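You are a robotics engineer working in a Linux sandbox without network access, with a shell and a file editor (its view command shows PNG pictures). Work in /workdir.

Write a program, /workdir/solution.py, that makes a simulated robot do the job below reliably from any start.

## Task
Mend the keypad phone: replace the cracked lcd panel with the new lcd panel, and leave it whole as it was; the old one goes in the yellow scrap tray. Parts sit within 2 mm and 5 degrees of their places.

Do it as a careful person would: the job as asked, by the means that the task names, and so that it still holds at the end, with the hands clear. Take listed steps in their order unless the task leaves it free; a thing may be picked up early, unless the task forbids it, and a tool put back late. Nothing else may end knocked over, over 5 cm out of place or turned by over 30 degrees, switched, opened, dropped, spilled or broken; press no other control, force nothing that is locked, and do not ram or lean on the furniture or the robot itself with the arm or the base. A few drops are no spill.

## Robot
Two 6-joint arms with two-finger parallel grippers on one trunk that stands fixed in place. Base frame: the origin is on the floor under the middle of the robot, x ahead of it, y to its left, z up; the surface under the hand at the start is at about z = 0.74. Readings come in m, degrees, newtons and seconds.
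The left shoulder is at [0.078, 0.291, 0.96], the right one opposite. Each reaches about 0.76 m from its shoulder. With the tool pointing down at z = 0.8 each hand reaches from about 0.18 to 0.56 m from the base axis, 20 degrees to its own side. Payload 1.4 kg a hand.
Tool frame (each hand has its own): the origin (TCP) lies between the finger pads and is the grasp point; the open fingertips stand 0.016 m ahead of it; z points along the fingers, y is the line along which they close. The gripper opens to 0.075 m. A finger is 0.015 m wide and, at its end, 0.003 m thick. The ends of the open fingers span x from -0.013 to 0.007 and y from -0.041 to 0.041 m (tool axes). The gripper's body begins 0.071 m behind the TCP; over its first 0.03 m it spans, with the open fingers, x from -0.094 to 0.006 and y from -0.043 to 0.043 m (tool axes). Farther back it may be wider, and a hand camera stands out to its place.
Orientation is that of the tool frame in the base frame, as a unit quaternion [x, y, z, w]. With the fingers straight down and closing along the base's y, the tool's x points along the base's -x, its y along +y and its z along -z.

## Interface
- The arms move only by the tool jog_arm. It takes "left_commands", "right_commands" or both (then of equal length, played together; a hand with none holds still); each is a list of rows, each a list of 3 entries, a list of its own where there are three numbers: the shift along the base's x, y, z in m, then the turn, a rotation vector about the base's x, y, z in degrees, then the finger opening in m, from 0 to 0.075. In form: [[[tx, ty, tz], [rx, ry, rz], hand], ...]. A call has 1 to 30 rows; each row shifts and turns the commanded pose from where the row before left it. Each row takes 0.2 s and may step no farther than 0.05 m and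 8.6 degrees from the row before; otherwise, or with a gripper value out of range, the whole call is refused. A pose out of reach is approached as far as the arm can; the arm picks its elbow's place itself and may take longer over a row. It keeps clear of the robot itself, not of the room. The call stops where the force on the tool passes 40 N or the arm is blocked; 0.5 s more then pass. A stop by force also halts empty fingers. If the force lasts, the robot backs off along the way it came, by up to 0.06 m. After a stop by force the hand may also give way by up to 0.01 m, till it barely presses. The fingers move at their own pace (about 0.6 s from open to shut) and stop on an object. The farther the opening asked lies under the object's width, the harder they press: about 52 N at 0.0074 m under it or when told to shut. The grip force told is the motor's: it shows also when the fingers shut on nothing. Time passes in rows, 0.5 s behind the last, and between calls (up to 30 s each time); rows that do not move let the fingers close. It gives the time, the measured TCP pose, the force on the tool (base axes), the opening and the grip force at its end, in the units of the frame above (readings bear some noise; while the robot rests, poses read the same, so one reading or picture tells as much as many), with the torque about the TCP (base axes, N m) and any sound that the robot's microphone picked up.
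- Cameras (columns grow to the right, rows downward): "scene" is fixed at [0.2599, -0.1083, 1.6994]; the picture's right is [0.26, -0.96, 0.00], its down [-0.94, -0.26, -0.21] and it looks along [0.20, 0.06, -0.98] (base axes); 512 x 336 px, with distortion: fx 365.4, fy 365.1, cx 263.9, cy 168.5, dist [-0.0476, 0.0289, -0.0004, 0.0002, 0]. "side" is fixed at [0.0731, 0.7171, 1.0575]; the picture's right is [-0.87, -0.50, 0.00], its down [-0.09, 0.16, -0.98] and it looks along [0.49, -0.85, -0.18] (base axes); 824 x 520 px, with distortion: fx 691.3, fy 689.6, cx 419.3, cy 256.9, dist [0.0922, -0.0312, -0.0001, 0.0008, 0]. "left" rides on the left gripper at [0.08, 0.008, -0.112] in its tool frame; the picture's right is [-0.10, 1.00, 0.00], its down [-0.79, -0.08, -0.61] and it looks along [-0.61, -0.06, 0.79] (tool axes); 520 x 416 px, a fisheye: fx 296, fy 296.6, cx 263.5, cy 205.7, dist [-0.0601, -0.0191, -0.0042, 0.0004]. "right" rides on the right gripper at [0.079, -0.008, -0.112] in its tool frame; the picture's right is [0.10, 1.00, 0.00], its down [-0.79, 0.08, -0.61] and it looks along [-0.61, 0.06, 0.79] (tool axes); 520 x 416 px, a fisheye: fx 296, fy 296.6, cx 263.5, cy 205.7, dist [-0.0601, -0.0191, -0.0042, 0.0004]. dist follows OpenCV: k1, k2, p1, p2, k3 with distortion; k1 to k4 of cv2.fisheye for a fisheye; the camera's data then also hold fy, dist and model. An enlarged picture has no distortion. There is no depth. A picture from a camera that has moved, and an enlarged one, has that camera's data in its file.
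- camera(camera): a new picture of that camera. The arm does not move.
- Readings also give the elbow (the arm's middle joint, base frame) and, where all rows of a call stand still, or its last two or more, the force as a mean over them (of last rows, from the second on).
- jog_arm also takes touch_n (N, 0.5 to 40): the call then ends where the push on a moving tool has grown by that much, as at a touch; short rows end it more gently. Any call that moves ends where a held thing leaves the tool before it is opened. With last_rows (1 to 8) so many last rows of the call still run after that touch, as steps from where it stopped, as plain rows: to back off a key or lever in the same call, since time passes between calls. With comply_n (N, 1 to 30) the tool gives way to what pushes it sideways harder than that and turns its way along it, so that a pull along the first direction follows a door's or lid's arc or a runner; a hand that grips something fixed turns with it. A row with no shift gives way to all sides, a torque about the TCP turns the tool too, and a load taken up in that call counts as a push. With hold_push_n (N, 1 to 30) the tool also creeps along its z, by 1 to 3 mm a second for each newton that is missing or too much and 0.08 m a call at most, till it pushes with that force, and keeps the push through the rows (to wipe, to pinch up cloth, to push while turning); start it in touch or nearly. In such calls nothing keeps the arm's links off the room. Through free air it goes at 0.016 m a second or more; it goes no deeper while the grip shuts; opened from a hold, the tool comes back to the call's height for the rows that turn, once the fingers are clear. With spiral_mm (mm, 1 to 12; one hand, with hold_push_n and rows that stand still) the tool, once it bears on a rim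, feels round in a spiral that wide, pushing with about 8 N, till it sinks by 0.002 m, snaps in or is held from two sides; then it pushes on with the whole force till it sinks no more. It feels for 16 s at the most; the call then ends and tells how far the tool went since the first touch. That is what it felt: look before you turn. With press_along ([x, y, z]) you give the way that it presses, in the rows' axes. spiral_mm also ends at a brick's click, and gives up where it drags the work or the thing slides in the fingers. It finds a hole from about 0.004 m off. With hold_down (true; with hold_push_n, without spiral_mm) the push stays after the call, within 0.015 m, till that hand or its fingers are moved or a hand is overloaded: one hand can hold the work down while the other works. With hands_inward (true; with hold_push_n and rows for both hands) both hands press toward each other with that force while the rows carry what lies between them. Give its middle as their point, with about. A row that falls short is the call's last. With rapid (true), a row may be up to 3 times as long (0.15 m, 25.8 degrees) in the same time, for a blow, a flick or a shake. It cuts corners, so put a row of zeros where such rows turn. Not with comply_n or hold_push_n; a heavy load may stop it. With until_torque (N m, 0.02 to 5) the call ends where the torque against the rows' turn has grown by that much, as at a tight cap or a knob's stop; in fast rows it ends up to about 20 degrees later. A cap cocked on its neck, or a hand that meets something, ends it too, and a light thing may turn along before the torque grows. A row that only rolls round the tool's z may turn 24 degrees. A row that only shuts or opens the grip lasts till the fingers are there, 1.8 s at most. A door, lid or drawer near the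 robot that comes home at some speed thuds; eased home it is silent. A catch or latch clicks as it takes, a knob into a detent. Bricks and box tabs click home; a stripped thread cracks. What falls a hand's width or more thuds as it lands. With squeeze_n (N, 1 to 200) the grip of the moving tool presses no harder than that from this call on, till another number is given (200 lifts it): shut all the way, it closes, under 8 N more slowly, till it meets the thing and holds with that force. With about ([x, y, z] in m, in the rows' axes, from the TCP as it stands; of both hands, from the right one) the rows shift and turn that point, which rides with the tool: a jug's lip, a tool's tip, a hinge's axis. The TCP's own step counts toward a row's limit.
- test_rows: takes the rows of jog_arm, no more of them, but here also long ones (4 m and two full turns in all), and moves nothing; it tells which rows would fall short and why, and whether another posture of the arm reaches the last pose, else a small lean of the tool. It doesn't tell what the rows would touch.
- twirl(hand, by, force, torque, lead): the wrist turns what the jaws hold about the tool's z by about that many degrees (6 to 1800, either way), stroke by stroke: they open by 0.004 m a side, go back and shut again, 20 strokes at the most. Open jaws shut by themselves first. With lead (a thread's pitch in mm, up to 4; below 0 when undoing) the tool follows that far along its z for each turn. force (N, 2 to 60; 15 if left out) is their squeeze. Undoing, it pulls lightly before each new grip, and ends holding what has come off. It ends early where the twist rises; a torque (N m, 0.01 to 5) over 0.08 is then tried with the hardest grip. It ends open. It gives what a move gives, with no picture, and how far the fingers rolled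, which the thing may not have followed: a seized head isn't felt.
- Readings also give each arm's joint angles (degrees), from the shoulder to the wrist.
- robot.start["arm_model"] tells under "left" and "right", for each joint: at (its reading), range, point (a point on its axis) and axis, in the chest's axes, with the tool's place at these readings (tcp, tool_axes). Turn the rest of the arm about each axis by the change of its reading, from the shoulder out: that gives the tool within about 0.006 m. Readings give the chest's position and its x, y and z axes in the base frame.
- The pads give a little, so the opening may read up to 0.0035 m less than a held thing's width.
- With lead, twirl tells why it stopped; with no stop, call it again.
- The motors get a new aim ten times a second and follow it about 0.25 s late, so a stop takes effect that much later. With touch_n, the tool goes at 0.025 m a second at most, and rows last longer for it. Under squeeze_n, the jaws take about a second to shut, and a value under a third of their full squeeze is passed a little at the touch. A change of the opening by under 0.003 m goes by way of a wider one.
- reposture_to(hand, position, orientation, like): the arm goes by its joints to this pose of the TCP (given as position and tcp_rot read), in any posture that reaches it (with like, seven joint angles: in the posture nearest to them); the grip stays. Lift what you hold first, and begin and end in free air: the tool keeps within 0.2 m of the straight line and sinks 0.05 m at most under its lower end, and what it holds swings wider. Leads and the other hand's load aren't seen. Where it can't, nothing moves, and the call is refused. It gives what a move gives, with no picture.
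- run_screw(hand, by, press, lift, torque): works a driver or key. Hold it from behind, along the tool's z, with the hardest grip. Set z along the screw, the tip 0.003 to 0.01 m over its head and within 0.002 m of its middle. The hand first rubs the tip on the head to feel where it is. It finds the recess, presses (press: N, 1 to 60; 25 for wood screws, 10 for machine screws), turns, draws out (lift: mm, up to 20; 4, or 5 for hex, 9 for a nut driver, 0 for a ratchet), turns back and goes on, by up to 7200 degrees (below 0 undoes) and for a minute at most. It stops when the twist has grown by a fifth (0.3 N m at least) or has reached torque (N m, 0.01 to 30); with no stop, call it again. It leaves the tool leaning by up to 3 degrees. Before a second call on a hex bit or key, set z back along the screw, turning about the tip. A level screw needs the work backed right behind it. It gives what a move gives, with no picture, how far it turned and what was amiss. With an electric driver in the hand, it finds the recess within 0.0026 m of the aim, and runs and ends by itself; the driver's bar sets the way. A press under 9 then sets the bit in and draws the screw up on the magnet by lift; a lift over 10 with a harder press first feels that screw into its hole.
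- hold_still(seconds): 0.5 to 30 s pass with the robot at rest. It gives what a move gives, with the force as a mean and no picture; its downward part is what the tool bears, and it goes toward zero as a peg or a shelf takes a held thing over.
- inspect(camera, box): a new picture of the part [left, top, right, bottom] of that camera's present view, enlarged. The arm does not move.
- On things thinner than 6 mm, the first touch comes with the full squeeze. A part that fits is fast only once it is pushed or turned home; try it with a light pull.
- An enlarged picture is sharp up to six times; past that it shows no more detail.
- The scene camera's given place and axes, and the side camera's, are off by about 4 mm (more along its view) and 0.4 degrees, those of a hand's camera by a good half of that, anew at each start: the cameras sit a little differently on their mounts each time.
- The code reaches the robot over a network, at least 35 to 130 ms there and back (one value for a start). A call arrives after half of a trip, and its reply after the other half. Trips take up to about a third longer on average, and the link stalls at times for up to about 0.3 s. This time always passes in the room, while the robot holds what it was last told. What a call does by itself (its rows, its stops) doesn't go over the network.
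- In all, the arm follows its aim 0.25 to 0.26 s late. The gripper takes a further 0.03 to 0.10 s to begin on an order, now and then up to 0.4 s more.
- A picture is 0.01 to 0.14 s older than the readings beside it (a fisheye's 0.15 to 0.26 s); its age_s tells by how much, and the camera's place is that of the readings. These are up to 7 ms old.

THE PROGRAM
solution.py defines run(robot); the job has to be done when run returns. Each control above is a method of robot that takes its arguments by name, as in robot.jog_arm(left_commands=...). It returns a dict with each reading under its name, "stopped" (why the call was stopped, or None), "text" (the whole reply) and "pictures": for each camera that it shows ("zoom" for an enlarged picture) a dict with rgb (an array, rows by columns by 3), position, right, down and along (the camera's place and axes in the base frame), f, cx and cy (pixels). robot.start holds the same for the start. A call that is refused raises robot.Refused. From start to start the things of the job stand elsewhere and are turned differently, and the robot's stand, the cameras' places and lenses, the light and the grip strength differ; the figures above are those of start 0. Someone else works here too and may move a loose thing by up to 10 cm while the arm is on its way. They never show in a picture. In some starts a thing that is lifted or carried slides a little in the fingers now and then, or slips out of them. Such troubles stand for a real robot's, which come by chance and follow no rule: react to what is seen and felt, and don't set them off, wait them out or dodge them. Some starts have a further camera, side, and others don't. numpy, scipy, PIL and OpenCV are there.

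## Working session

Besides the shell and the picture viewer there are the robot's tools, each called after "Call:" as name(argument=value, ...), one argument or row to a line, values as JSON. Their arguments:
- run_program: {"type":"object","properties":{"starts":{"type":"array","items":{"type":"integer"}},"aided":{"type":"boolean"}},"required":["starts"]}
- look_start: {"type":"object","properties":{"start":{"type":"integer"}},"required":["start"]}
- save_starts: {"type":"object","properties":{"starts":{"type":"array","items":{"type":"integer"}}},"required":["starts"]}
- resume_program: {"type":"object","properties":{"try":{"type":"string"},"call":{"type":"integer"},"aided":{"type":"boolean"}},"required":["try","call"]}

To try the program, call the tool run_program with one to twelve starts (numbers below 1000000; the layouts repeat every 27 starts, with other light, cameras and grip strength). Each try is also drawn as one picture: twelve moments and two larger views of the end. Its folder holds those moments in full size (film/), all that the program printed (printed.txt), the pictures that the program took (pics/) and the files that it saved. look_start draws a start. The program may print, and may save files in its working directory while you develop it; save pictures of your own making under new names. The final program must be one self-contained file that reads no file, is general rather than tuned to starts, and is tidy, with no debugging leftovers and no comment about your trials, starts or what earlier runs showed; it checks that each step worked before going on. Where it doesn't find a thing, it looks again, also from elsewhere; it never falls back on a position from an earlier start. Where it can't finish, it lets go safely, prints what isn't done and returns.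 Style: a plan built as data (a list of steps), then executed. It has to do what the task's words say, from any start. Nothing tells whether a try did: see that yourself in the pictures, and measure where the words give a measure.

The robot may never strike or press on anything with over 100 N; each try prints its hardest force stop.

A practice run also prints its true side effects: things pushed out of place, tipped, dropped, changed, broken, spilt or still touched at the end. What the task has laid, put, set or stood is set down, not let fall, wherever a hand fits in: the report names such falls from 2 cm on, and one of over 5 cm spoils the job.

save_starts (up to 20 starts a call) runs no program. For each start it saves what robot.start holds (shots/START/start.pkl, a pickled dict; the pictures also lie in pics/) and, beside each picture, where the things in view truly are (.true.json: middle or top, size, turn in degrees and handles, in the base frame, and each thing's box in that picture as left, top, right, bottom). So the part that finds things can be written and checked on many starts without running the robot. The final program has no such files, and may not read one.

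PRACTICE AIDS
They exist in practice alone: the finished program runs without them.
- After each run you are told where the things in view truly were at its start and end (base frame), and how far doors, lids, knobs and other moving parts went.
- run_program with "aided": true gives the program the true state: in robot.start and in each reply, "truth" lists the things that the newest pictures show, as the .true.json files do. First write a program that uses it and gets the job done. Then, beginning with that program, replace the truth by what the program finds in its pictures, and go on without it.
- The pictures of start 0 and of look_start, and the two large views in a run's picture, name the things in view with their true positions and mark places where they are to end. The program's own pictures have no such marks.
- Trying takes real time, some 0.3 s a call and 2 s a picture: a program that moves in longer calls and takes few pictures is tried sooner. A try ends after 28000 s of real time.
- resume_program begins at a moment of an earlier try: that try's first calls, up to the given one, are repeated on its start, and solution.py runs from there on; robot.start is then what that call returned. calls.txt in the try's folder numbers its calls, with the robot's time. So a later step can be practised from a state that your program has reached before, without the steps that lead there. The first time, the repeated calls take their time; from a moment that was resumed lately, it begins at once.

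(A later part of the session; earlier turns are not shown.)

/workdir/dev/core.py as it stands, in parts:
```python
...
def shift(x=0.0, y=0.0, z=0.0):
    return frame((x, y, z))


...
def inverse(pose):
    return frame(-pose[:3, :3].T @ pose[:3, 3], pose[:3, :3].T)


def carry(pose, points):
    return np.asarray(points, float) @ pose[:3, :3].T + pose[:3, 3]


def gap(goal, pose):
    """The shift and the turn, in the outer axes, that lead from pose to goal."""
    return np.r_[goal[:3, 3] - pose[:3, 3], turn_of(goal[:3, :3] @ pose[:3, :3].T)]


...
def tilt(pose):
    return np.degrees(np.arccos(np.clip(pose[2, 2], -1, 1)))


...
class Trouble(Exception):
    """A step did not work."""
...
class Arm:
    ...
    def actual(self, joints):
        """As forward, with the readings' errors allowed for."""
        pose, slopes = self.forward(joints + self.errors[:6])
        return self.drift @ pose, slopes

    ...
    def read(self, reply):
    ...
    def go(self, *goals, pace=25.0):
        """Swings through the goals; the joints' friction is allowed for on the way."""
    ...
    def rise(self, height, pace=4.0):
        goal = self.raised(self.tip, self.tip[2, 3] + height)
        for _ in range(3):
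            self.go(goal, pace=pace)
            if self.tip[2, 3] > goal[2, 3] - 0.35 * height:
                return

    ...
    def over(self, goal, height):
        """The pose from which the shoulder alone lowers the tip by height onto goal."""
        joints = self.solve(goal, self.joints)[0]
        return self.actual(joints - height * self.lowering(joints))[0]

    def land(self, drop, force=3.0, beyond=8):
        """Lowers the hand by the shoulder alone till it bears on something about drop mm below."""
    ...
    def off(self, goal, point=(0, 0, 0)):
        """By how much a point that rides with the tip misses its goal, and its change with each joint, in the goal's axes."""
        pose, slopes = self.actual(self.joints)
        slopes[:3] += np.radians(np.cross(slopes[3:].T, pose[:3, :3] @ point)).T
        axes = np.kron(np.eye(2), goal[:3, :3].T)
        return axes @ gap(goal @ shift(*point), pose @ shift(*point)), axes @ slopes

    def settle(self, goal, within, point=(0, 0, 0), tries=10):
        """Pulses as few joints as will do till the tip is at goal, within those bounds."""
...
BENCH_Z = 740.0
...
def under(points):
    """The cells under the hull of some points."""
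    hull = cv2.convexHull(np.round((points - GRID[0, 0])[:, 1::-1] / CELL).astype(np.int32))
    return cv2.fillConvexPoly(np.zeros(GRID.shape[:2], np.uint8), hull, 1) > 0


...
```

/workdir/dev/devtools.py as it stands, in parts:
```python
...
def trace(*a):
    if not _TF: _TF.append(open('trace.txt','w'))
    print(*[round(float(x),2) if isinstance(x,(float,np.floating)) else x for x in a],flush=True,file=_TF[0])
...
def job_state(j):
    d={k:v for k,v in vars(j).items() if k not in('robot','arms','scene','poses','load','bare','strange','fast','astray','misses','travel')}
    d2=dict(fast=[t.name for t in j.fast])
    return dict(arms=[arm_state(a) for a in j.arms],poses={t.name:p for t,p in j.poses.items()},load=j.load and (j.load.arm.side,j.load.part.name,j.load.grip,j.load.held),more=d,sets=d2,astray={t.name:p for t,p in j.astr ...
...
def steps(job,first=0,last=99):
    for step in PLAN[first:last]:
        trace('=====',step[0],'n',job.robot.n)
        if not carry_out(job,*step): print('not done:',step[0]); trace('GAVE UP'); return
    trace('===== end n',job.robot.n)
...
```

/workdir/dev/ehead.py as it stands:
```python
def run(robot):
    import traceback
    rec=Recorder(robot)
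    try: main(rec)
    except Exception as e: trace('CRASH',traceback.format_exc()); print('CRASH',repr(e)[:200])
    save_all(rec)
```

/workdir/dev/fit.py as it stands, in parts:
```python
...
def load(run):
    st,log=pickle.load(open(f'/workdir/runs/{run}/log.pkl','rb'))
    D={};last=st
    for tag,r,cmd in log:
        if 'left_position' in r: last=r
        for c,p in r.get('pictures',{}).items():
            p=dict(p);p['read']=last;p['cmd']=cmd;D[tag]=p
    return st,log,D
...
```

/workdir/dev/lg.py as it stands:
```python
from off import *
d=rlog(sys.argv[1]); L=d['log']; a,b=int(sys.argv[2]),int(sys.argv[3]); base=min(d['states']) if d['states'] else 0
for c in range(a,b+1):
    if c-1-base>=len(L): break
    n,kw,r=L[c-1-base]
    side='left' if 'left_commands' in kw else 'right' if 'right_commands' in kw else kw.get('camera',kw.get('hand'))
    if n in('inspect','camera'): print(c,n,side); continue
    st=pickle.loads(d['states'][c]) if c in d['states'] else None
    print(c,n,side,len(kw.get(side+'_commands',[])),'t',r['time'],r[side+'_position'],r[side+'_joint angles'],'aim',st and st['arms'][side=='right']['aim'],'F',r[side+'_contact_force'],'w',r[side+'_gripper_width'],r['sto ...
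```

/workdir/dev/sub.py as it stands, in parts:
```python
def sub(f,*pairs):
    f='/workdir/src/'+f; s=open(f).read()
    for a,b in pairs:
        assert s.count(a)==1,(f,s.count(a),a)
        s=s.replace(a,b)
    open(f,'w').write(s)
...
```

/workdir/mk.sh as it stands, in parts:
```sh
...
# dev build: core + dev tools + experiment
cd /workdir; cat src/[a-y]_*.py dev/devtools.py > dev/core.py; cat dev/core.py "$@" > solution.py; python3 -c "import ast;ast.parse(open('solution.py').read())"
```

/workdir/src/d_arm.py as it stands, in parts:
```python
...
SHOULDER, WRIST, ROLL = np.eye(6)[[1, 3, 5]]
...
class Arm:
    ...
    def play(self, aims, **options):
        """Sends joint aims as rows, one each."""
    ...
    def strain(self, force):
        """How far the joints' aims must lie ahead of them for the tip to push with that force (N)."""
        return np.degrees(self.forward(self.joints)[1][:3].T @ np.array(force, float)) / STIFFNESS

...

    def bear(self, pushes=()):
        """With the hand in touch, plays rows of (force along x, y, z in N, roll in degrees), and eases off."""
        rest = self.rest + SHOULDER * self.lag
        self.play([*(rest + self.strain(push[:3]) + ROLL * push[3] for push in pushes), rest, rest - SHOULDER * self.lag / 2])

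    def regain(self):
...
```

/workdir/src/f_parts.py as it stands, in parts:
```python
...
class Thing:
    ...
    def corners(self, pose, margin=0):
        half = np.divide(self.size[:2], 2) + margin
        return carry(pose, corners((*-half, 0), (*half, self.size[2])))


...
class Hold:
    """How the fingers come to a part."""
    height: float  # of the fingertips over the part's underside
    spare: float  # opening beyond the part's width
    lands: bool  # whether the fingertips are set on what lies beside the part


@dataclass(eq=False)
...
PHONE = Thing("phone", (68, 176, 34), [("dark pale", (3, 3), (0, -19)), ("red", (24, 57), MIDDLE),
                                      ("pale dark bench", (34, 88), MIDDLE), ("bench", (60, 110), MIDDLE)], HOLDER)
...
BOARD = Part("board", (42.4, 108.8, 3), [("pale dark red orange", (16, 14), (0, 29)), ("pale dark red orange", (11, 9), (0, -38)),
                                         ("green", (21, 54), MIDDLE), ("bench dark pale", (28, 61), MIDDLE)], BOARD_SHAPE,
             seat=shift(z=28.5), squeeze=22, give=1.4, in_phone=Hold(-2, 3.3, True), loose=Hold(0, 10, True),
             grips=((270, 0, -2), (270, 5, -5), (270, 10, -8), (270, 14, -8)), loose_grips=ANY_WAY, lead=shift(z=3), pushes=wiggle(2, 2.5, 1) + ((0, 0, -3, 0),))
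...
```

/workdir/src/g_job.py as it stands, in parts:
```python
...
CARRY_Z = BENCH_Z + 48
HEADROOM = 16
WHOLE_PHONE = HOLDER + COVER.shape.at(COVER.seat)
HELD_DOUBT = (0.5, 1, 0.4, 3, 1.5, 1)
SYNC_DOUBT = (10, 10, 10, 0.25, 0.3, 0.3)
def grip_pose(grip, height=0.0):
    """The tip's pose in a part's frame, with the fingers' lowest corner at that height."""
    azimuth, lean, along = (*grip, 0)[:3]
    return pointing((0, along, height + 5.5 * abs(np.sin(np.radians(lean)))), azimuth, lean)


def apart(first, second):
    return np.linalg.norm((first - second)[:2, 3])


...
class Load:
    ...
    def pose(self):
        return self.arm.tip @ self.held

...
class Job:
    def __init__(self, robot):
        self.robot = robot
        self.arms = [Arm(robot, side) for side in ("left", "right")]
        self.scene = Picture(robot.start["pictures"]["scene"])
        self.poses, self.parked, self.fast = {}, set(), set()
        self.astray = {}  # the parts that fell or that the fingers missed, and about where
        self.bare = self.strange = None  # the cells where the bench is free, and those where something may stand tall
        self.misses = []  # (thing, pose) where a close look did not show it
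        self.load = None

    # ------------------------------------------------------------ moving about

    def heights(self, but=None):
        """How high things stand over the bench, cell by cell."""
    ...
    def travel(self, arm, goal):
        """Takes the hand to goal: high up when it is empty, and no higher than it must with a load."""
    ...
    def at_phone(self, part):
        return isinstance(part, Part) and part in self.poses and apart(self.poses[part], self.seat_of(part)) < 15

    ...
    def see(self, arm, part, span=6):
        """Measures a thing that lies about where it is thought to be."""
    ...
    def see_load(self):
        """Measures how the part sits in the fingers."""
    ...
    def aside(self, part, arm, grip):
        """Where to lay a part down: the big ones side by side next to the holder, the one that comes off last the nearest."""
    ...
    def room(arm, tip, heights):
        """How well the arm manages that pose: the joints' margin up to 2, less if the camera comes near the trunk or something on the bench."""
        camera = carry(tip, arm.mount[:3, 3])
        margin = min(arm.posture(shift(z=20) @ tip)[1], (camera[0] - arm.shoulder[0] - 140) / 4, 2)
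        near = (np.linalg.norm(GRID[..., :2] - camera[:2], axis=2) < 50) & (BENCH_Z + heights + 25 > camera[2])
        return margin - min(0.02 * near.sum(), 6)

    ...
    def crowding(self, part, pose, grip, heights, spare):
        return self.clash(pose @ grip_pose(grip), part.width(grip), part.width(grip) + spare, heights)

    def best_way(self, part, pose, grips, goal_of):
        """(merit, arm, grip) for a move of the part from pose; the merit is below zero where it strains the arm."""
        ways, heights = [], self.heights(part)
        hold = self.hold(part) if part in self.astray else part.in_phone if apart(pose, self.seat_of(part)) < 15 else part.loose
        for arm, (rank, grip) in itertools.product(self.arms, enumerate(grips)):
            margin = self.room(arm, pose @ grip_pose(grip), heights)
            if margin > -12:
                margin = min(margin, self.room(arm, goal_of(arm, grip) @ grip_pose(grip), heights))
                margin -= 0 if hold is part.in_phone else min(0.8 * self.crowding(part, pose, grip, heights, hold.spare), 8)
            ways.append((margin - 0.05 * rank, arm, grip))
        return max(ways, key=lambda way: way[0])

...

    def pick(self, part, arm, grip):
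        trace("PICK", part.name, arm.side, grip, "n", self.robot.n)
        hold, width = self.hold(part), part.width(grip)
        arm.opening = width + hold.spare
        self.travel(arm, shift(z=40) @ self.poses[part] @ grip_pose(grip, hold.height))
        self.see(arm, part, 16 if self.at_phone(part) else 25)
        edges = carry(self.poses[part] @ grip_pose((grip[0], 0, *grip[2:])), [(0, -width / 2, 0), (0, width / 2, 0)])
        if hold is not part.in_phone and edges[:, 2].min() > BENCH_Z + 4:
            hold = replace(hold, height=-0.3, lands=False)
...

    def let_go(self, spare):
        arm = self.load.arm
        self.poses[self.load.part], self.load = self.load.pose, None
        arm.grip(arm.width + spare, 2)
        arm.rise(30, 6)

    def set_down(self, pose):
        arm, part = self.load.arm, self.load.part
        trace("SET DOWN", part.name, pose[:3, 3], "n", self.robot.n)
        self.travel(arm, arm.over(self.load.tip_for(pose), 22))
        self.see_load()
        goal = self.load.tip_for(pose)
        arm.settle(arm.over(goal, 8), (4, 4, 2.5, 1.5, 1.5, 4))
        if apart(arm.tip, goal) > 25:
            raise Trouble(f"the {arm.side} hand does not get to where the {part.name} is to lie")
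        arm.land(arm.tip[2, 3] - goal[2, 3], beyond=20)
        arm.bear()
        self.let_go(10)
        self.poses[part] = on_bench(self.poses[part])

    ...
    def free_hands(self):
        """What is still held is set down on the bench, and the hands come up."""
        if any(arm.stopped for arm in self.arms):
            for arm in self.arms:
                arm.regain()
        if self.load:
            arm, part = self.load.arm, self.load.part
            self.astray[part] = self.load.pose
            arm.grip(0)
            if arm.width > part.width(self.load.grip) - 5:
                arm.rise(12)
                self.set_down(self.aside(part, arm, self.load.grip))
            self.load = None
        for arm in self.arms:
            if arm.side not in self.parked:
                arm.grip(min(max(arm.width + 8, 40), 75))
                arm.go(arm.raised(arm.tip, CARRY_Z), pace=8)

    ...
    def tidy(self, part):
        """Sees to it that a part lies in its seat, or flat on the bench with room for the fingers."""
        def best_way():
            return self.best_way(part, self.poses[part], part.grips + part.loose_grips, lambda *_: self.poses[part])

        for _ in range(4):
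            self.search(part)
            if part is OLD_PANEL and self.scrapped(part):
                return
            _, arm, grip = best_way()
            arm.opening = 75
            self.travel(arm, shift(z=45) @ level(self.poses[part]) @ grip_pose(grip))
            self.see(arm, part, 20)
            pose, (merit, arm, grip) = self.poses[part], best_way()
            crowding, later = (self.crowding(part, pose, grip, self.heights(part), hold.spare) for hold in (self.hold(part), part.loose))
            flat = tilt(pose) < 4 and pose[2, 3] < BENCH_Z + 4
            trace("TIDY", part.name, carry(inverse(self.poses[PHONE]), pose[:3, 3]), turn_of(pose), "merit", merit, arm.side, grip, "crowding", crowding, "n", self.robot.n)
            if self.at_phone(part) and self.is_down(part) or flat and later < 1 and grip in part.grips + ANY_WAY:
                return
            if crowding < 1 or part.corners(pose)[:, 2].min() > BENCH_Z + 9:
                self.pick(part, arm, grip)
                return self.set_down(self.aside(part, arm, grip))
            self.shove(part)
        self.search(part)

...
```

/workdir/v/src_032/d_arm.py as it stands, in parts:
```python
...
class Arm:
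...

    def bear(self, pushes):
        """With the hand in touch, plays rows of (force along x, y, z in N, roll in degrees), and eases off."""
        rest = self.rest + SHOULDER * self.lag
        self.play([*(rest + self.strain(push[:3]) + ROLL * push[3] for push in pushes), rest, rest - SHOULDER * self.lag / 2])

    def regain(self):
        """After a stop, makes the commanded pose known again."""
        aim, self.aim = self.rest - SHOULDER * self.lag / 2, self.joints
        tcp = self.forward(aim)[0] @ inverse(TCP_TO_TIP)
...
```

View /workdir/v/m.jpg

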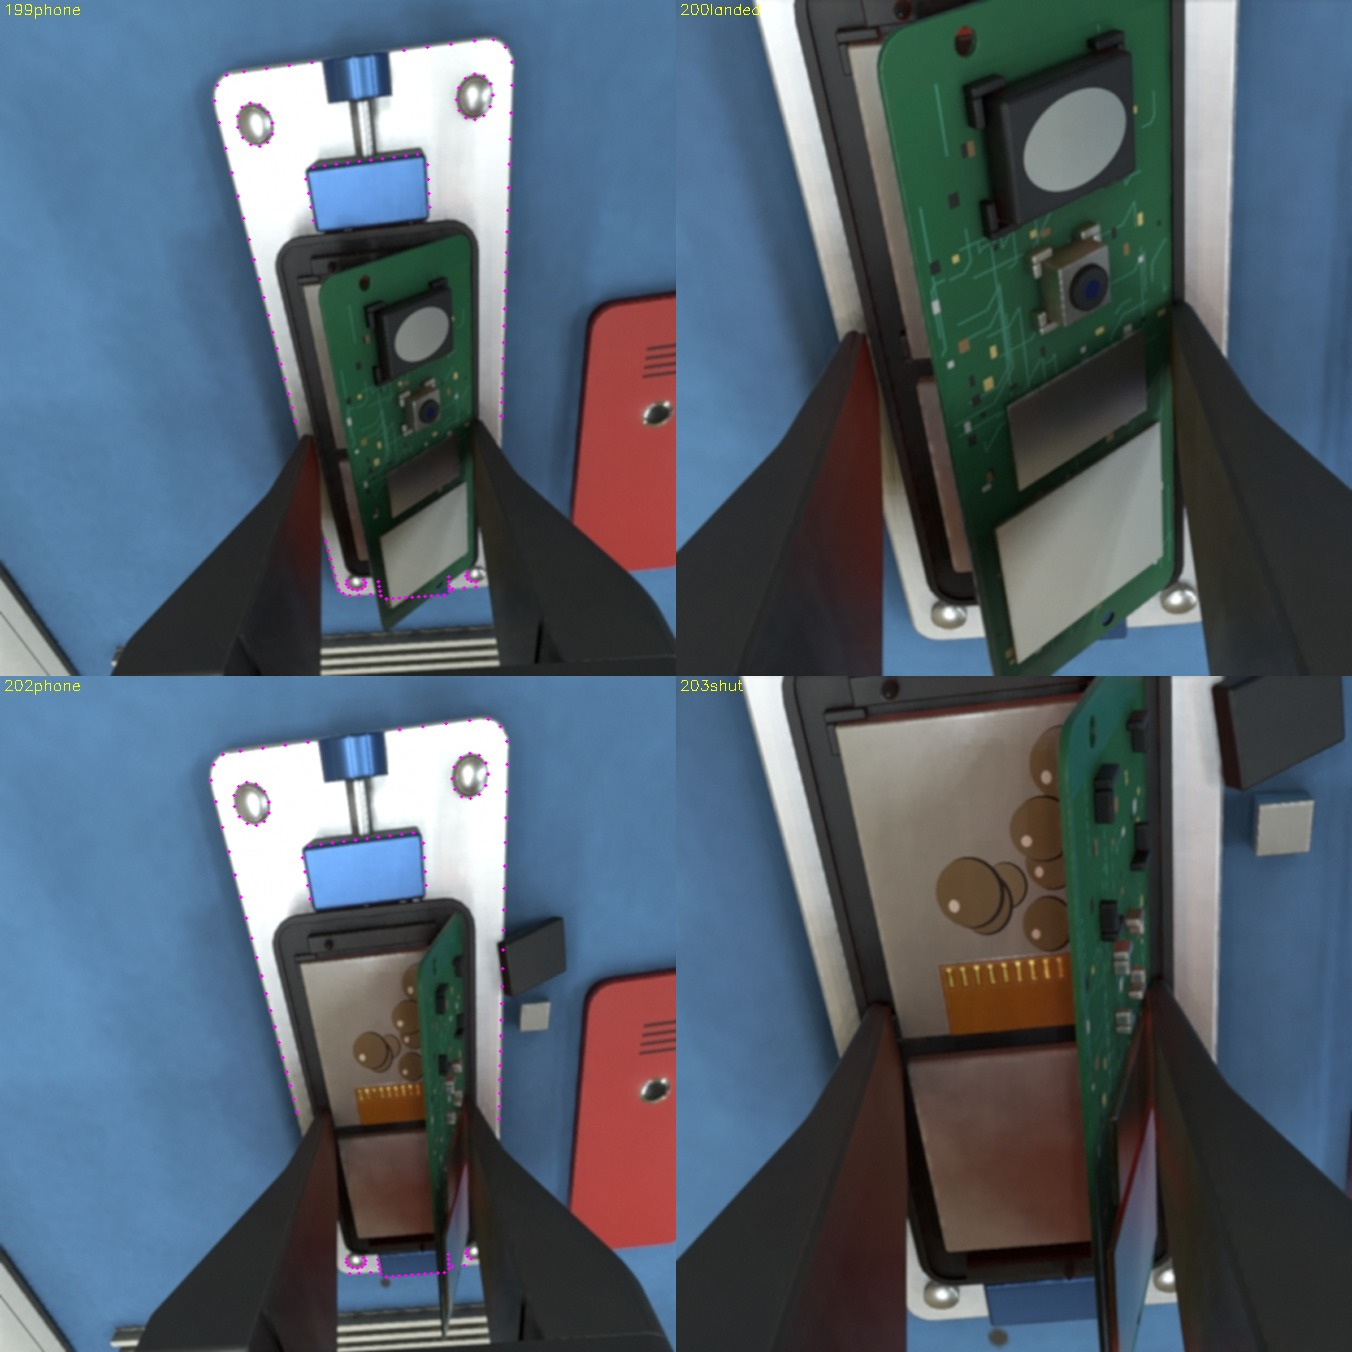

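```bash
cd /workdir && cp -r src v/src_041 && cat dev/sub.py && python3 - <<'E'
import sys; sys.path.insert(0,'dev')
s=open('src/g_job.py').read()
a=s.index('    def pick(self, part, arm, grip):'); b=s.index('    def let_go(self, spare):')
new='''    def come_down(self, part, arm, in_part, hover, within):
        """Lowers the open fingers to hover over their place at the part, in short steps where something tall is near."""
        goal, half = self.poses[part] @ in_part, arm.opening / 2 + 16
        tallest = self.heights(part)[under(carry(goal, corners((-20, -half, 0), (16, half, 0))))].max()
        top = np.clip(BENCH_Z + tallest + 10 - goal[2, 3], hover + 12, 40)
        arm.go(shift(z=top) @ goal, pace=10)
        for height in np.arange(top, hover + 12, -8):
            arm.settle(shift(z=height) @ goal, 2 * within)
        arm.settle(arm.over(goal, hover), 2 * within)

    def line_up(self, part, arm, in_part, hover, within):
        """Looks and corrects till the tip is hover over its place at the part."""
        for look in range(8):
            self.see(arm, part)
            goal = arm.over(self.poses[part] @ in_part, hover)
            if (np.abs(arm.off(goal)[0]) < (1.3 + 0.03 * look ** 2) * within).all():
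                return
            arm.settle(goal, within)
            trace("  lined", arm.off(goal)[0], "n", self.robot.n)
            if np.abs(arm.off(goal)[0][:3]).max() > 4:
                break
        raise Trouble(f"the fingers do not get beside the {part.name}")

    def land_beside(self, part, arm, in_part, hover):
        """Sets the fingertips down; whether a look shows them beside the part, and the part undisturbed."""
        before, unloaded = self.poses[part], arm.errors
        arm.land(hover, 5)
        self.see(arm, part)
        error = arm.off(self.poses[part] @ in_part)[0]
        trace("  landed", error, "turned", gap(self.poses[part], before)[3:], "n", self.robot.n)
        self.poses[part] = arm.actual(arm.joints)[0] @ inverse(arm.tip) @ self.poses[part]
        return error[2] < 2.4 and np.abs(gap(self.poses[part], before)[3:5]).max() < 4

    def pick(self, part, arm, grip):
        trace("PICK", part.name, arm.side, grip, "n", self.robot.n)
        hold, width = self.hold(part), part.width(grip)
        arm.opening = width + hold.spare
        self.travel(arm, shift(z=40) @ self.poses[part] @ grip_pose(grip, hold.height))
        self.see(arm, part, 16 if self.at_phone(part) else 25)
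        edges = carry(self.poses[part] @ grip_pose((grip[0], 0, *grip[2:])), [(0, -width / 2, 0), (0, width / 2, 0)])
        hover = 5 if hold is part.in_phone else max(5, part.size[2] + 1)
        if hold is not part.in_phone and edges[:, 2].min() > BENCH_Z + 4:
            hold = replace(hold, height=-0.3, lands=False)
        in_part, within = grip_pose(grip, hold.height), np.array((2.0, min(1.3, hold.spare / 7), 1.0, 0.8, 1.5, 1.3))
        if self.room(arm, self.poses[part] @ in_part, self.heights(part)) < -14:
            raise Trouble(f"the {part.name} lies badly for that grip")
        self.astray[part] = self.poses[part]
        self.balks.append((part, self.poses[part], arm, grip))
        self.come_down(part, arm, in_part, hover, within)
        for _ in range(3):
            self.line_up(part, arm, in_part, hover * hold.lands, within)
            if not hold.lands or self.land_beside(part, arm, in_part, hover):
                arm.grip(width - PINCH, squeeze_n=part.squeeze)
                trace("  grip", arm.width, "n", self.robot.n, gap(self.poses[part] @ in_part, arm.tip))
                if -2 < arm.width + part.give - width < 1.1:
                    break
                arm.grip(width + hold.spare, 2)
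            arm.rise(hover + 2, 3)
        else:
            raise Trouble(f"the fingers missed the {part.name}")
        held = inverse(arm.tip) @ self.poses.pop(part)
        held[1, 3] = 0
        self.load, self.balks, arm.heard = Load(arm, part, grip, held), [], ""
        self.fast.discard(part)
        del self.astray[part]
        arm.rise(20)
        self.see_load()

'''
s=s[:a]+new+s[b:]
s=s.replace('''        self.poses[part] = arm.actual(arm.joints)[0] @ inverse(arm.tip) @ self.poses[part]
''','').replace("before, unloaded = self.poses[part], arm.errors","before = self.poses[part]")
s=s.replace("HEADROOM = 16\n","HEADROOM = 16\nPINCH = 9  # how far under a part's width the fingers are told to go\n")
s=s.replace('''        self.load = None

    # ---''','''        self.balks = []  # (part, pose, arm, grip) of the picks that failed since the last good one
        self.load = None

    # ---''',1)
s=s.replace('''            arm.grip(0)
            if arm.width''','''            arm.grip(part.width(self.load.grip) - PINCH)
            if arm.width''')
s=s.replace('''    def best_way(self, part, pose, grips, goal_of):''','''    def balked(self, part, pose):
        """The hands and grips that have failed on the part lying there."""
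        return [(arm, grip) for thing, place, arm, grip in self.balks if thing is part and apart(place, pose) < 6]

    def best_way(self, part, pose, grips, goal_of):''')
s=s.replace("ways.append((margin - 0.05 * rank, arm, grip))","ways.append((margin - 0.05 * rank - 0.7 * self.balked(part, pose).count((arm, grip)), arm, grip))")
s=s.replace("part.width(grip), part.width(grip) + spare, heights)","part.width(grip), part.width(grip) + spare + 4, heights)")
s=s.replace('''            if crowding < 1 or part.corners''','''            if crowding < 1 and len(self.balked(part, pose)) < 2 or part.corners''')
s=s.replace('''            flat = tilt(pose) < 4 and pose[2, 3] < BENCH_Z + 4
''','''            flat = tilt(pose) < 4 and pose[2, 3] < BENCH_Z + 4 and len(self.balked(part, pose)) < 2
''')
open('src/g_job.py','w').write(s)
s=open('src/f_parts.py').read()
s=s.replace("Hold(-2, 3.3, True)","Hold(-2, 4, True)")
open('src/f_parts.py','w').write(s)
s=open('dev/devtools.py').read()
s=s.replace("'misses','travel')","'misses','travel','balks')")
open('dev/devtools.py','w').write(s)
E
cat > dev/e18.py <<'E'
def main(robot):
    job=robot.job=Job(robot); steps(job,0,3); part=BOARD
    _,arm,grip=job.best_way(part,job.poses[part],part.grips,lambda a,g: job.aside(part,a,g))
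    hold=part.in_phone; width=42.4; arm.opening=width+hold.spare
    in_part,within=grip_pose(grip,hold.height),np.array((2.0,hold.spare/7,1.0,0.8,1.5,1.3))
    job.travel(arm,shift(z=40)@job.poses[part]@in_part); job.see(arm,part,16); trace('BOARD',arm.side,grip)
    job.come_down(part,arm,in_part,5,within)
    for i in range(5):
        n=robot.n; job.line_up(part,arm,in_part,5,within); e0=arm.off(arm.over(job.poses[part]@in_part,5))[0]
        ok=job.land_beside(part,arm,in_part,5); e1=arm.off(job.poses[part]@in_part)[0]
        ends=carry(inverse(job.poses[PHONE])@arm.tip,[(0,-arm.width/2,0),(0,arm.width/2,0)])
        if ok: arm.grip(width-PINCH,squeeze_n=22)
        trace('TRY',ok,'w',arm.width,'hover',e0[1:4],'landed',e1[1:4],'ends',ends[:,::2].ravel(),'calls',robot.n-n)
        arm.grip(width+hold.spare,2); arm.rise(7,3)
E
./mk.sh dev/ehead.py dev/e18.py
```

```text
def sub(f,*pairs):
    f='/workdir/src/'+f; s=open(f).read()
    for a,b in pairs:
        assert s.count(a)==1,(f,s.count(a),a)
        s=s.replace(a,b)
    open(f,'w').write(s)
def between(f,a,b,new):
    f='/workdir/src/'+f; s=open(f).read(); i=s.index(a); j=s.index(b,i+1) if b else len(s); open(f,'w').write(s[:i]+new+s[j:])
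```

Call:
run_program(
  starts=[4],
)

```text
start 4: the program ran to its end; ended at 149 s after 112 calls; force stops 0; side effects: none; picture: runs/043_start4/film.png
truly, at the start (base frame, m): new lcd panel middle [0.48, -0.13, 0.742], turned -124.0 degrees; front housing middle [0.53, 0.092, 0.768], turned -90.0 degrees; rear housing middle [0.53, 0.092, 0.772], turned -90.0 degrees; red back cover middle [0.53, 0.092, 0.777], turned -90.0 degrees; scrap tray top [0.606, -0.06, 0.744], turned -74.0 degrees; purple cell middle [0.455, -0.233, 0.772], turned 98.0 degrees; purple cell middle [0.455, -0.283, 0.772], turned 145.0 degrees; purple cell middle [0.505, -0.233, 0.772], turned -90.0 degrees; purple cell middle [0.505, -0.283, 0.772], turned -43.0 degrees; purple cell middle [0.455, -0.333, 0.772], turned -168.0 degrees; purple cell middle [0.505, -0.333, 0.772], turned 4.0 degrees; purple cell middle [0.455, -0.383, 0.772], turned -121.0 degrees; purple cell middle [0.505, -0.383, 0.772], turned 51.0 degrees; yellow scrap tray middle [0.606, -0.06, 0.752], turned -74.0 degrees; blue control board middle [0.59, -0.308, 0.755], turned -92.0 degrees
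truly, at the end (base frame, m): new lcd panel middle [0.48, -0.13, 0.742], turned -124.0 degrees; green main board middle [0.524, 0.092, 0.771], turned -97.0 degrees; tiny loudspeaker middle [0.519, 0.054, 0.772], turned -97.0 degrees; camera module middle [0.522, 0.073, 0.773], turned -97.0 degrees; white flat battery middle [0.379, 0.18, 0.749], turned -90.0 degrees; front housing middle [0.53, 0.092, 0.768], turned -90.0 degrees; rear housing middle [0.379, 0.161, 0.745], turned -90.0 degrees; red back cover middle [0.309, 0.195, 0.743], turned -90.0 degrees; cracked lcd panel middle [0.53, 0.068, 0.767], turned -90.0 degrees; scrap tray top [0.606, -0.06, 0.744], turned -74.0 degrees; yellow scrap tray middle [0.606, -0.06, 0.752], turned -74.0 degrees; leaflet middle [0.806, 0.015, 0.873], turned -92.0 degrees; purple cell middle [0.505, -0.233, 0.772], turned -90.0 degrees; purple cell middle [0.455, -0.383, 0.772], turned -121.0 degrees; purple cell middle [0.455, -0.233, 0.772], turned 98.0 degrees; purple cell middle [0.455, -0.333, 0.772], turned -168.0 degrees
CRASH Trouble("the left arm was stopped: row 1 (row 1: the arm can't take that pose from this posture; short by 0.0 m and 3.0 degrees)")
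```

```bash
cd /workdir && grep -a -A70 "^BOARD" runs/043_start4/trace.txt | grep -av "sync\|land " | cut -c1-190; cd dev; python3 lg.py 043_start4 108 112 | cut -c1-300
```

```text
BOARD left (270, 0, -2)
  see board 0.91 127 moved [-0.15  0.11  1.19 -0.18 -3.36 -0.05] at [528.61  89.84 769.52] tilt 3.23 seat [ 0.03  0.63  1.02  0.16 -3.23 -0.06]
  lined [ 0.31 -0.12 -0.47  0.71  0.88 -0.12] n 81
  see board 0.85 117 moved [-3.73 -0.75  0.75  0.25 -4.18 -4.73] at [524.88  89.09 770.27] tilt 7.42 seat [-3.70 -0.12  1.77  0.28 -7.41 -4.79]
  lined [-0.68 -0.33 -0.35  0.68  0.77 -0.27] n 91
  see board 0.9 122 moved [-3.55  0.23 -0.52  0.16  2.31 -3.58] at [521.33  89.32 769.75] tilt 5.1 seat [-7.25  0.11  1.25  0.12 -5.11 -8.38]
  lined [ 0.69 -0.54  0.21 -0.60 -0.10  0.81] n 96
  see board 0.9 133 moved [-0.24 -0.13 -0.88  0.11  5.26  0.03] at [521.09  89.18 768.87] tilt 0.22 seat [-7.49 -0.02  0.37 -0.15  0.15 -8.34]
  lined [-0.24 -1.02 -0.78 -0.56 -0.11  0.73] n 107
  see board 0.89 131 moved [-0.05 -0.00 -0.02 -0.05 -0.16 -0.01] at [521.04  89.18 768.85] tilt 0.2 seat [-7.54 -0.03  0.35 -0.20 -0.01 -8.35]
  see board 0.89 131 moved [ 0.07  0.04 -0.11  0.20  0.03  0.05] at [521.12  89.22 768.74] tilt 0.03 seat [-7.47  0.01  0.24  0.00  0.03 -8.30]
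  landed [-0.10  0.33  1.92 -0.39 -0.24  0.89] turned [0.20 0.03 0.05] n 110
TRY True w 41.1 hover [-0.79 -1.05 -0.26] landed [ 0.33  1.92 -0.39] ends [ 15.46  28.80 -30.36  28.51] calls 37
CRASH Traceback (most recent call last):
  File "solution.py", line 1624, in run
    try: main(rec)
         ~~~~^^^^^
  File "solution.py", line 1640, in main
    arm.grip(width+hold.spare,2); arm.rise(7,3)
    ~~~~~~~~^^^^^^^^^^^^^^^^^^^^
  File "solution.py", line 565, in grip
    self.play([self.aim] * rows, **options)
    ~~~~~~~~~^^^^^^^^^^^^^^^^^^^^^^^^^^^^^^
  File "solution.py", line 556, in play
    raise Trouble(f"the {self.side} arm was stopped: {stopped}")
<run_path>.Trouble: the left arm was stopped: row 1 (row 1: the arm can't take that pose from this posture; short by 0.0 m and 3.0 degrees)

108 inspect left
109 jog_arm left 9 t 145.5 [0.522, 0.0867, 0.7866] [19.2, 58.4, 0.0, 62.3, 56.4, 88.0, 101.4] aim [ 19.25  61.50  62.34  56.18  88.00 101.48] F [-6.8, 2.3, 5.3] w 0.0462  []
110 inspect left
111 jog_arm left 1 t 147.1 [0.5233, 0.0861, 0.7866] [19.2, 58.5, 0.0, 62.3, 56.2, 87.9, 101.4] aim [ 19.25  61.50  62.34  56.18  88.00 101.48] F [-4.9, 1.6, 4.3] w 0.0411  []
112 jog_arm left 2 t 148.9 [0.5229, 0.0858, 0.7888] [19.3, 58.2, 0.0, 62.2, 56.5, 87.9, 101.4] aim [ 19.25  61.50  62.34  56.18  88.00 101.48] F [0.1, 0.7, -0.4] w 0.0462  [('left hand out of reach, approached as far as the arm can', "row 1 (row 1: the arm can't take that pose from this posture; sho
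```

```bash
cd /workdir && python3 - <<'E'
import sys; sys.path.insert(0,'dev')
from sub import *
sub('f_parts.py',("Hold(-2, 4, True)","Hold(-2, 22, True, 4)"),
("    lands: bool  # whether the fingertips are set on what lies beside the part\n","    lands: bool  # whether the fingertips are set on what lies beside the part\n    snug: float = None  # a smaller spare for that, where it is a narrow ledge\n"))
sub('g_job.py',('''    def land_beside(self, part, arm, in_part, hover):
        """Sets the fingertips down; whether a look shows them beside the part, and the part undisturbed."""
        before = self.poses[part]
        arm.land(hover, 5)
''','''    def land_beside(self, part, arm, in_part, hover, opening):
        """Sets the fingertips down; whether a look shows them beside the part, and the part undisturbed."""
        before = self.poses[part]
        if opening < arm.opening:
            arm.grip(opening, 4)
            if arm.width > opening + 0.9:
                return False
        arm.land(hover, 5)
'''),
("hover = 5 if hold is part.in_phone else max(5, part.size[2] + 1)","hover = 3 if hold.snug else 5 if hold is part.in_phone else max(6, part.size[2] + 1)"),
("min(1.3, hold.spare / 7)","min(1.3, spare / 6)"),
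("        hold, width = self.hold(part), part.width(grip)\n        arm.opening","        hold, width = self.hold(part), part.width(grip)\n        spare = hold.snug or hold.spare\n        arm.opening"),
("self.land_beside(part, arm, in_part, hover):","self.land_beside(part, arm, in_part, hover, width + spare):"),
('''                arm.grip(width + hold.spare, 2)
            arm.rise(hover + 2, 3)
''','''            arm.ease()
            arm.grip(width + hold.spare, 3)
            arm.rise(hover + 2, 3)
'''),
("        arm.bear()\n","        arm.ease()\n"))
sub('d_arm.py',('''    def bear(self, pushes=()):
        """With the hand in touch, plays rows of (force along x, y, z in N, roll in degrees), and eases off."""
        rest = self.rest + SHOULDER * self.lag
        self.play([*(rest + self.strain(push[:3]) + ROLL * push[3] for push in pushes), rest, rest - SHOULDER * self.lag / 2])
''','''    def bear(self, pushes):
        """With the hand in touch, plays rows of (force along x, y, z in N, roll in degrees), and eases off."""
        rest = self.rest + SHOULDER * self.lag
        self.play([*(rest + self.strain(push[:3]) + ROLL * push[3] for push in pushes), rest, rest - SHOULDER * self.lag / 2])

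    def ease(self):
        self.bear(())
'''))
E
cat > dev/e18.py <<'E'
def main(robot):
    job=robot.job=Job(robot); steps(job,0,3); part=BOARD
    _,arm,grip=job.best_way(part,job.poses[part],part.grips,lambda a,g: job.aside(part,a,g))
    hold=part.in_phone; width=42.4; arm.opening=width+hold.spare
    in_part,within=grip_pose(grip,hold.height),np.array((2.0,hold.snug/6,1.0,0.8,1.5,1.3))
    job.travel(arm,shift(z=40)@job.poses[part]@in_part); job.see(arm,part,16); trace('BOARD',arm.side,grip)
    job.come_down(part,arm,in_part,3,within)
    for i in range(5):
        n=robot.n; job.line_up(part,arm,in_part,3,within); e0=arm.off(arm.over(job.poses[part]@in_part,3))[0]
        ok=job.land_beside(part,arm,in_part,3,width+hold.snug); e1=arm.off(job.poses[part]@in_part)[0]
        ends=carry(inverse(job.poses[PHONE])@arm.tip,[(0,-arm.width/2,0),(0,arm.width/2,0)])
        if ok: arm.grip(width-PINCH,squeeze_n=22)
        trace('TRY',ok,'w',arm.width,'hover',e0[1:4],'landed',e1[1:4],'ends',ends[:,::2].ravel(),'calls',robot.n-n)
        arm.ease(); arm.grip(width+hold.spare,3); arm.rise(5,3)
E
./mk.sh dev/ehead.py dev/e18.py
```

```text
(no output)
```

Call:
run_program(
  starts=[4,13,9,2],
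)

```text
start 4: the program ran to its end; ended at 200 s after 150 calls; force stops 0; side effects: none; picture: runs/044_start4/film.png
truly, at the start (base frame, m): new lcd panel middle [0.48, -0.13, 0.742], turned -124.0 degrees; front housing middle [0.53, 0.092, 0.768], turned -90.0 degrees; rear housing middle [0.53, 0.092, 0.772], turned -90.0 degrees; red back cover middle [0.53, 0.092, 0.777], turned -90.0 degrees; scrap tray top [0.606, -0.06, 0.744], turned -74.0 degrees; purple cell middle [0.455, -0.233, 0.772], turned 98.0 degrees; purple cell middle [0.455, -0.283, 0.772], turned 145.0 degrees; purple cell middle [0.505, -0.233, 0.772], turned -90.0 degrees; purple cell middle [0.505, -0.283, 0.772], turned -43.0 degrees; purple cell middle [0.455, -0.333, 0.772], turned -168.0 degrees; purple cell middle [0.505, -0.333, 0.772], turned 4.0 degrees; purple cell middle [0.455, -0.383, 0.772], turned -121.0 degrees; purple cell middle [0.505, -0.383, 0.772], turned 51.0 degrees; yellow scrap tray middle [0.606, -0.06, 0.752], turned -74.0 degrees; blue control board middle [0.59, -0.308, 0.755], turned -92.0 degrees
truly, at the end (base frame, m): new lcd panel middle [0.48, -0.13, 0.742], turned -124.0 degrees; green main board middle [0.53, 0.092, 0.771], turned -90.0 degrees; tiny loudspeaker middle [0.531, 0.054, 0.772], turned -90.0 degrees; camera module middle [0.53, 0.073, 0.773], turned -90.0 degrees; white flat battery middle [0.377, 0.181, 0.749], turned -90.0 degrees; front housing middle [0.53, 0.092, 0.768], turned -90.0 degrees; rear housing middle [0.377, 0.161, 0.745], turned -90.0 degrees; red back cover middle [0.305, 0.196, 0.743], turned -90.0 degrees; scrap tray top [0.606, -0.06, 0.744], turned -74.0 degrees; yellow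 scrap tray middle [0.606, -0.06, 0.752], turned -74.0 degrees; leaflet middle [0.806, 0.015, 0.873], turned -92.0 degrees; purple cell middle [0.505, -0.233, 0.772], turned -90.0 degrees; purple cell middle [0.455, -0.383, 0.772], turned -121.0 degrees; purple cell middle [0.455, -0.233, 0.772], turned 98.0 degrees; purple cell middle [0.455, -0.333, 0.772], turned -168.0 degrees; purple cell middle [0.455, -0.283, 0.772], turned 145.0 degrees

start 13: the program ran to its end; ended at 200 s after 138 calls; force stops 0; side effects: none; picture: runs/044_start13/film.png
truly, at the start (base frame, m): new lcd panel middle [0.506, -0.023, 0.742], turned -77.0 degrees; front housing middle [0.53, 0.142, 0.768], turned -90.0 degrees; rear housing middle [0.53, 0.142, 0.772], turned -90.0 degrees; red back cover middle [0.53, 0.142, 0.777], turned -90.0 degrees; scrap tray top [0.624, -0.035, 0.744], turned -63.0 degrees; purple cell middle [0.455, -0.183, 0.772], turned 98.0 degrees; purple cell middle [0.455, -0.233, 0.772], turned 145.0 degrees; purple cell middle [0.505, -0.183, 0.772], turned -90.0 degrees; purple cell middle [0.455, -0.283, 0.772], turned -168.0 degrees; purple cell middle [0.505, -0.233, 0.772], turned -43.0 degrees; purple cell middle [0.505, -0.283, 0.772], turned 4.0 degrees; purple cell middle [0.455, -0.333, 0.772], turned -121.0 degrees; purple cell middle [0.505, -0.333, 0.772], turned 51.0 degrees; yellow scrap tray middle [0.624, -0.035, 0.752], turned -63.0 degrees
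truly, at the end (base frame, m): new lcd panel middle [0.506, -0.023, 0.742], turned -77.0 degrees; green main board middle [0.53, 0.142, 0.771], turned -90.0 degrees; tiny loudspeaker middle [0.531, 0.104, 0.772], turned -90.0 degrees; camera module middle [0.531, 0.123, 0.773], turned -90.0 degrees; white flat battery middle [0.39, 0.211, 0.749], turned -90.0 degrees; front housing middle [0.53, 0.142, 0.768], turned -90.0 degrees; rear housing middle [0.39, 0.191, 0.745], turned -90.0 degrees; red back cover middle [0.318, 0.216, 0.743], turned -90.0 degrees; scrap tray top [0.624, -0.035, 0.744], turned -63.0 degrees; yellow scrap tray middle [0.624, -0.035, 0.752], turned -63.0 degrees; leaflet middle [0.809, 0.093, 0.873], turned -89.0 degrees; purple cell middle [0.505, -0.183, 0.772], turned -90.0 degrees; purple cell middle [0.455, -0.183, 0.772], turned 98.0 degrees; purple cell middle [0.455, -0.333, 0.772], turned -121.0 degrees; purple cell middle [0.455, -0.283, 0.772], turned -168.0 degrees; purple cell middle [0.505, -0.233, 0.772], turned -43.0 degrees

start 9: the program ran to its end; ended at 207 s after 131 calls; force stops 0; side effects: none; picture: runs/044_start9/film.png
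truly, at the start (base frame, m): new lcd panel middle [0.455, -0.026, 0.742], turned -98.0 degrees; front housing middle [0.53, 0.042, 0.768], turned -90.0 degrees; rear housing middle [0.53, 0.042, 0.772], turned -90.0 degrees; red back cover middle [0.53, 0.042, 0.777], turned -90.0 degrees; scrap tray top [0.337, -0.03, 0.744], turned -74.0 degrees; yellow scrap tray middle [0.337, -0.03, 0.752], turned -74.0 degrees; purple cell middle [0.455, -0.283, 0.772], turned 98.0 degrees; purple cell middle [0.455, -0.333, 0.772], turned 145.0 degrees; purple cell middle [0.505, -0.283, 0.772], turned -90.0 degrees; purple cell middle [0.505, -0.333, 0.772], turned -43.0 degrees; purple cell middle [0.455, -0.383, 0.772], turned -168.0 degrees
truly, at the end (base frame, m): new lcd panel middle [0.455, -0.026, 0.742], turned -98.0 degrees; green main board middle [0.53, 0.042, 0.771], turned -90.0 degrees; tiny loudspeaker middle [0.53, 0.004, 0.772], turned -89.0 degrees; camera module middle [0.53, 0.023, 0.773], turned -89.0 degrees; white flat battery middle [0.378, 0.142, 0.749], turned -90.0 degrees; front housing middle [0.53, 0.042, 0.768], turned -90.0 degrees; rear housing middle [0.378, 0.123, 0.745], turned -90.0 degrees; red back cover middle [0.309, 0.161, 0.743], turned -90.0 degrees; scrap tray top [0.337, -0.03, 0.744], turned -74.0 degrees; yellow scrap tray middle [0.337, -0.03, 0.752], turned -74.0 degrees; leaflet middle [0.735, -0.055, 0.873], turned -76.0 degrees; purple cell middle [0.455, -0.433, 0.772], turned -121.0 degrees; purple cell middle [0.505, -0.283, 0.772], turned -90.0 degrees; purple cell middle [0.455, -0.383, 0.772], turned -168.0 degrees; purple cell middle [0.455, -0.283, 0.772], turned 98.0 degrees; purple cell middle [0.455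, -0.333, 0.772], turned 145.0 degrees

start 2: the program ran to its end; ended at 171 s after 119 calls; force stops 0; side effects: none; picture: runs/044_start2/film.png
truly, at the start (base frame, m): new lcd panel middle [0.456, -0.069, 0.742], turned -82.0 degrees; front housing middle [0.53, 0.142, 0.768], turned -90.0 degrees; rear housing middle [0.53, 0.142, 0.772], turned -90.0 degrees; red back cover middle [0.53, 0.142, 0.777], turned -90.0 degrees; scrap tray top [0.584, -0.059, 0.744], turned -77.0 degrees; purple cell middle [0.455, -0.183, 0.772], turned 98.0 degrees; purple cell middle [0.455, -0.233, 0.772], turned 145.0 degrees; purple cell middle [0.505, -0.183, 0.772], turned -90.0 degrees; purple cell middle [0.455, -0.283, 0.772], turned -168.0 degrees; purple cell middle [0.505, -0.233, 0.772], turned -43.0 degrees; purple cell middle [0.505, -0.283, 0.772], turned 4.0 degrees; purple cell middle [0.455, -0.333, 0.772], turned -121.0 degrees; yellow scrap tray middle [0.584, -0.059, 0.752], turned -77.0 degrees; purple cell middle [0.505, -0.333, 0.772], turned 51.0 degrees; blue control board middle [0.59, -0.258, 0.755], turned -92.0 degrees
truly, at the end (base frame, m): new lcd panel middle [0.456, -0.069, 0.742], turned -82.0 degrees; green main board middle [0.53, 0.142, 0.771], turned -90.0 degrees; tiny loudspeaker middle [0.531, 0.104, 0.772], turned -90.0 degrees; camera module middle [0.53, 0.123, 0.773], turned -90.0 degrees; white flat battery middle [0.377, 0.214, 0.749], turned -91.0 degrees; front housing middle [0.53, 0.142, 0.768], turned -90.0 degrees; rear housing middle [0.376, 0.195, 0.745], turned -91.0 degrees; red back cover middle [0.302, 0.218, 0.743], turned -90.0 degrees; scrap tray top [0.584, -0.059, 0.744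], turned -77.0 degrees; yellow scrap tray middle [0.584, -0.059, 0.752], turned -77.0 degrees; leaflet middle [0.797, 0.138, 0.873], turned -95.0 degrees; purple cell middle [0.505, -0.183, 0.772], turned -90.0 degrees; purple cell middle [0.455, -0.183, 0.772], turned 98.0 degrees; purple cell middle [0.455, -0.333, 0.772], turned -121.0 degrees; purple cell middle [0.455, -0.283, 0.772], turned -168.0 degrees; purple cell middle [0.505, -0.233, 0.772], turned -43.0 degrees
```

```bash
cd /workdir && for r in runs/044*; do echo $r; grep -a "^BOARD\|TRY\|TROUBLE\|Trouble:" $r/trace.txt | cut -c1-190; done
```

```text
runs/044_start13
BOARD left (270, 0, -2)
TRY True w 41.0 hover [-0.66  0.57  0.66] landed [-0.40  0.51  0.59] ends [ 23.01  27.02 -23.59  27.67] calls 5
TRY True w 41.2 hover [-0.56 -0.04  0.70] landed [-0.13  0.59  0.44] ends [ 23.67  26.99 -23.03  27.40] calls 10
TRY True w 40.9 hover [ 0.66 -0.48  0.38] landed [0.90 0.39 0.34] ends [ 24.90  26.83 -22.19  27.22] calls 10
TRY True w 43.6 hover [0.47 0.99 0.41] landed [0.04 0.08 0.75] ends [ 24.11  26.39 -23.09  27.14] calls 11
TRY True w 43.6 hover [ 0.71 -0.21  0.64] landed [0.88 0.02 0.55] ends [ 24.45  26.38 -21.84  27.18] calls 9
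runs/044_start2
BOARD left (270, 0, -2)
TRY False w 50.8 hover [-0.08  0.52  0.15] landed [ 0.84  3.46 -0.22] ends [ 26.34  30.16 -24.46  30.27] calls 2
TRY False w 50.8 hover [ 0.41  0.78 -0.01] landed [ 1.59  3.95 -0.36] ends [ 27.08  30.67 -23.71  30.66] calls 5
TRY True w 41.0 hover [0.14 0.12 0.51] landed [0.49 0.24 0.35] ends [ 23.99  26.74 -22.91  27.36] calls 9
TRY False w 47.3 hover [-0.83  0.02  0.57] landed [0.51 3.12 0.21] ends [ 24.52  29.54 -22.77  30.30] calls 7
TRY True w 43.7 hover [0.19 0.64 0.25] landed [0.53 0.18 0.04] ends [ 24.06  26.59 -22.44  27.46] calls 7
runs/044_start4
BOARD left (270, 0, -2)
TRY True w 41.2 hover [-0.14  0.45 -0.59] landed [ 0.03  0.21 -0.31] ends [ 23.46  26.88 -23.13  26.73] calls 13
TRY True w 41.1 hover [ 0.08  0.83 -0.09] landed [1.18 0.16 0.01] ends [ 24.50  27.03 -21.70  26.93] calls 8
TRY True w 41.1 hover [0.23 0.06 0.49] landed [0.10 0.32 0.40] ends [ 23.63  26.62 -22.57  27.06] calls 11
TRY True w 41.2 hover [-0.50 -0.60  0.78] landed [0.05 0.57 0.89] ends [ 23.44  26.62 -22.35  27.57] calls 9
TRY True w 43.5 hover [-0.30  0.91  0.48] landed [ 0.48 -0.09  0.33] ends [ 23.99  26.20 -22.10  26.88] calls 18
runs/044_start9
BOARD left (270, 14, -8)
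TRY True w 41.0 hover [-0.14 -0.09  0.08] landed [0.18 0.19 0.20] ends [ 23.63  27.81 -22.87  28.26] calls 5
TRY True w 41.1 hover [0.56 1.13 0.28] landed [0.46 0.25 0.63] ends [ 24.06  27.33 -22.14  27.91] calls 8
TRY True w 43.5 hover [0.58 0.20 0.51] landed [0.74 0.17 0.40] ends [ 24.55  26.88 -22.03  27.93] calls 7
TRY True w 43.6 hover [-0.41 -0.44  0.99] landed [ 0.07 -0.08  1.32] ends [ 24.04  26.29 -23.03  27.97] calls 5
TRY True w 41.1 hover [-0.42 -0.15  0.21] landed [0.01 0.86 0.14] ends [ 23.66  28.12 -22.84  28.44] calls 11
```

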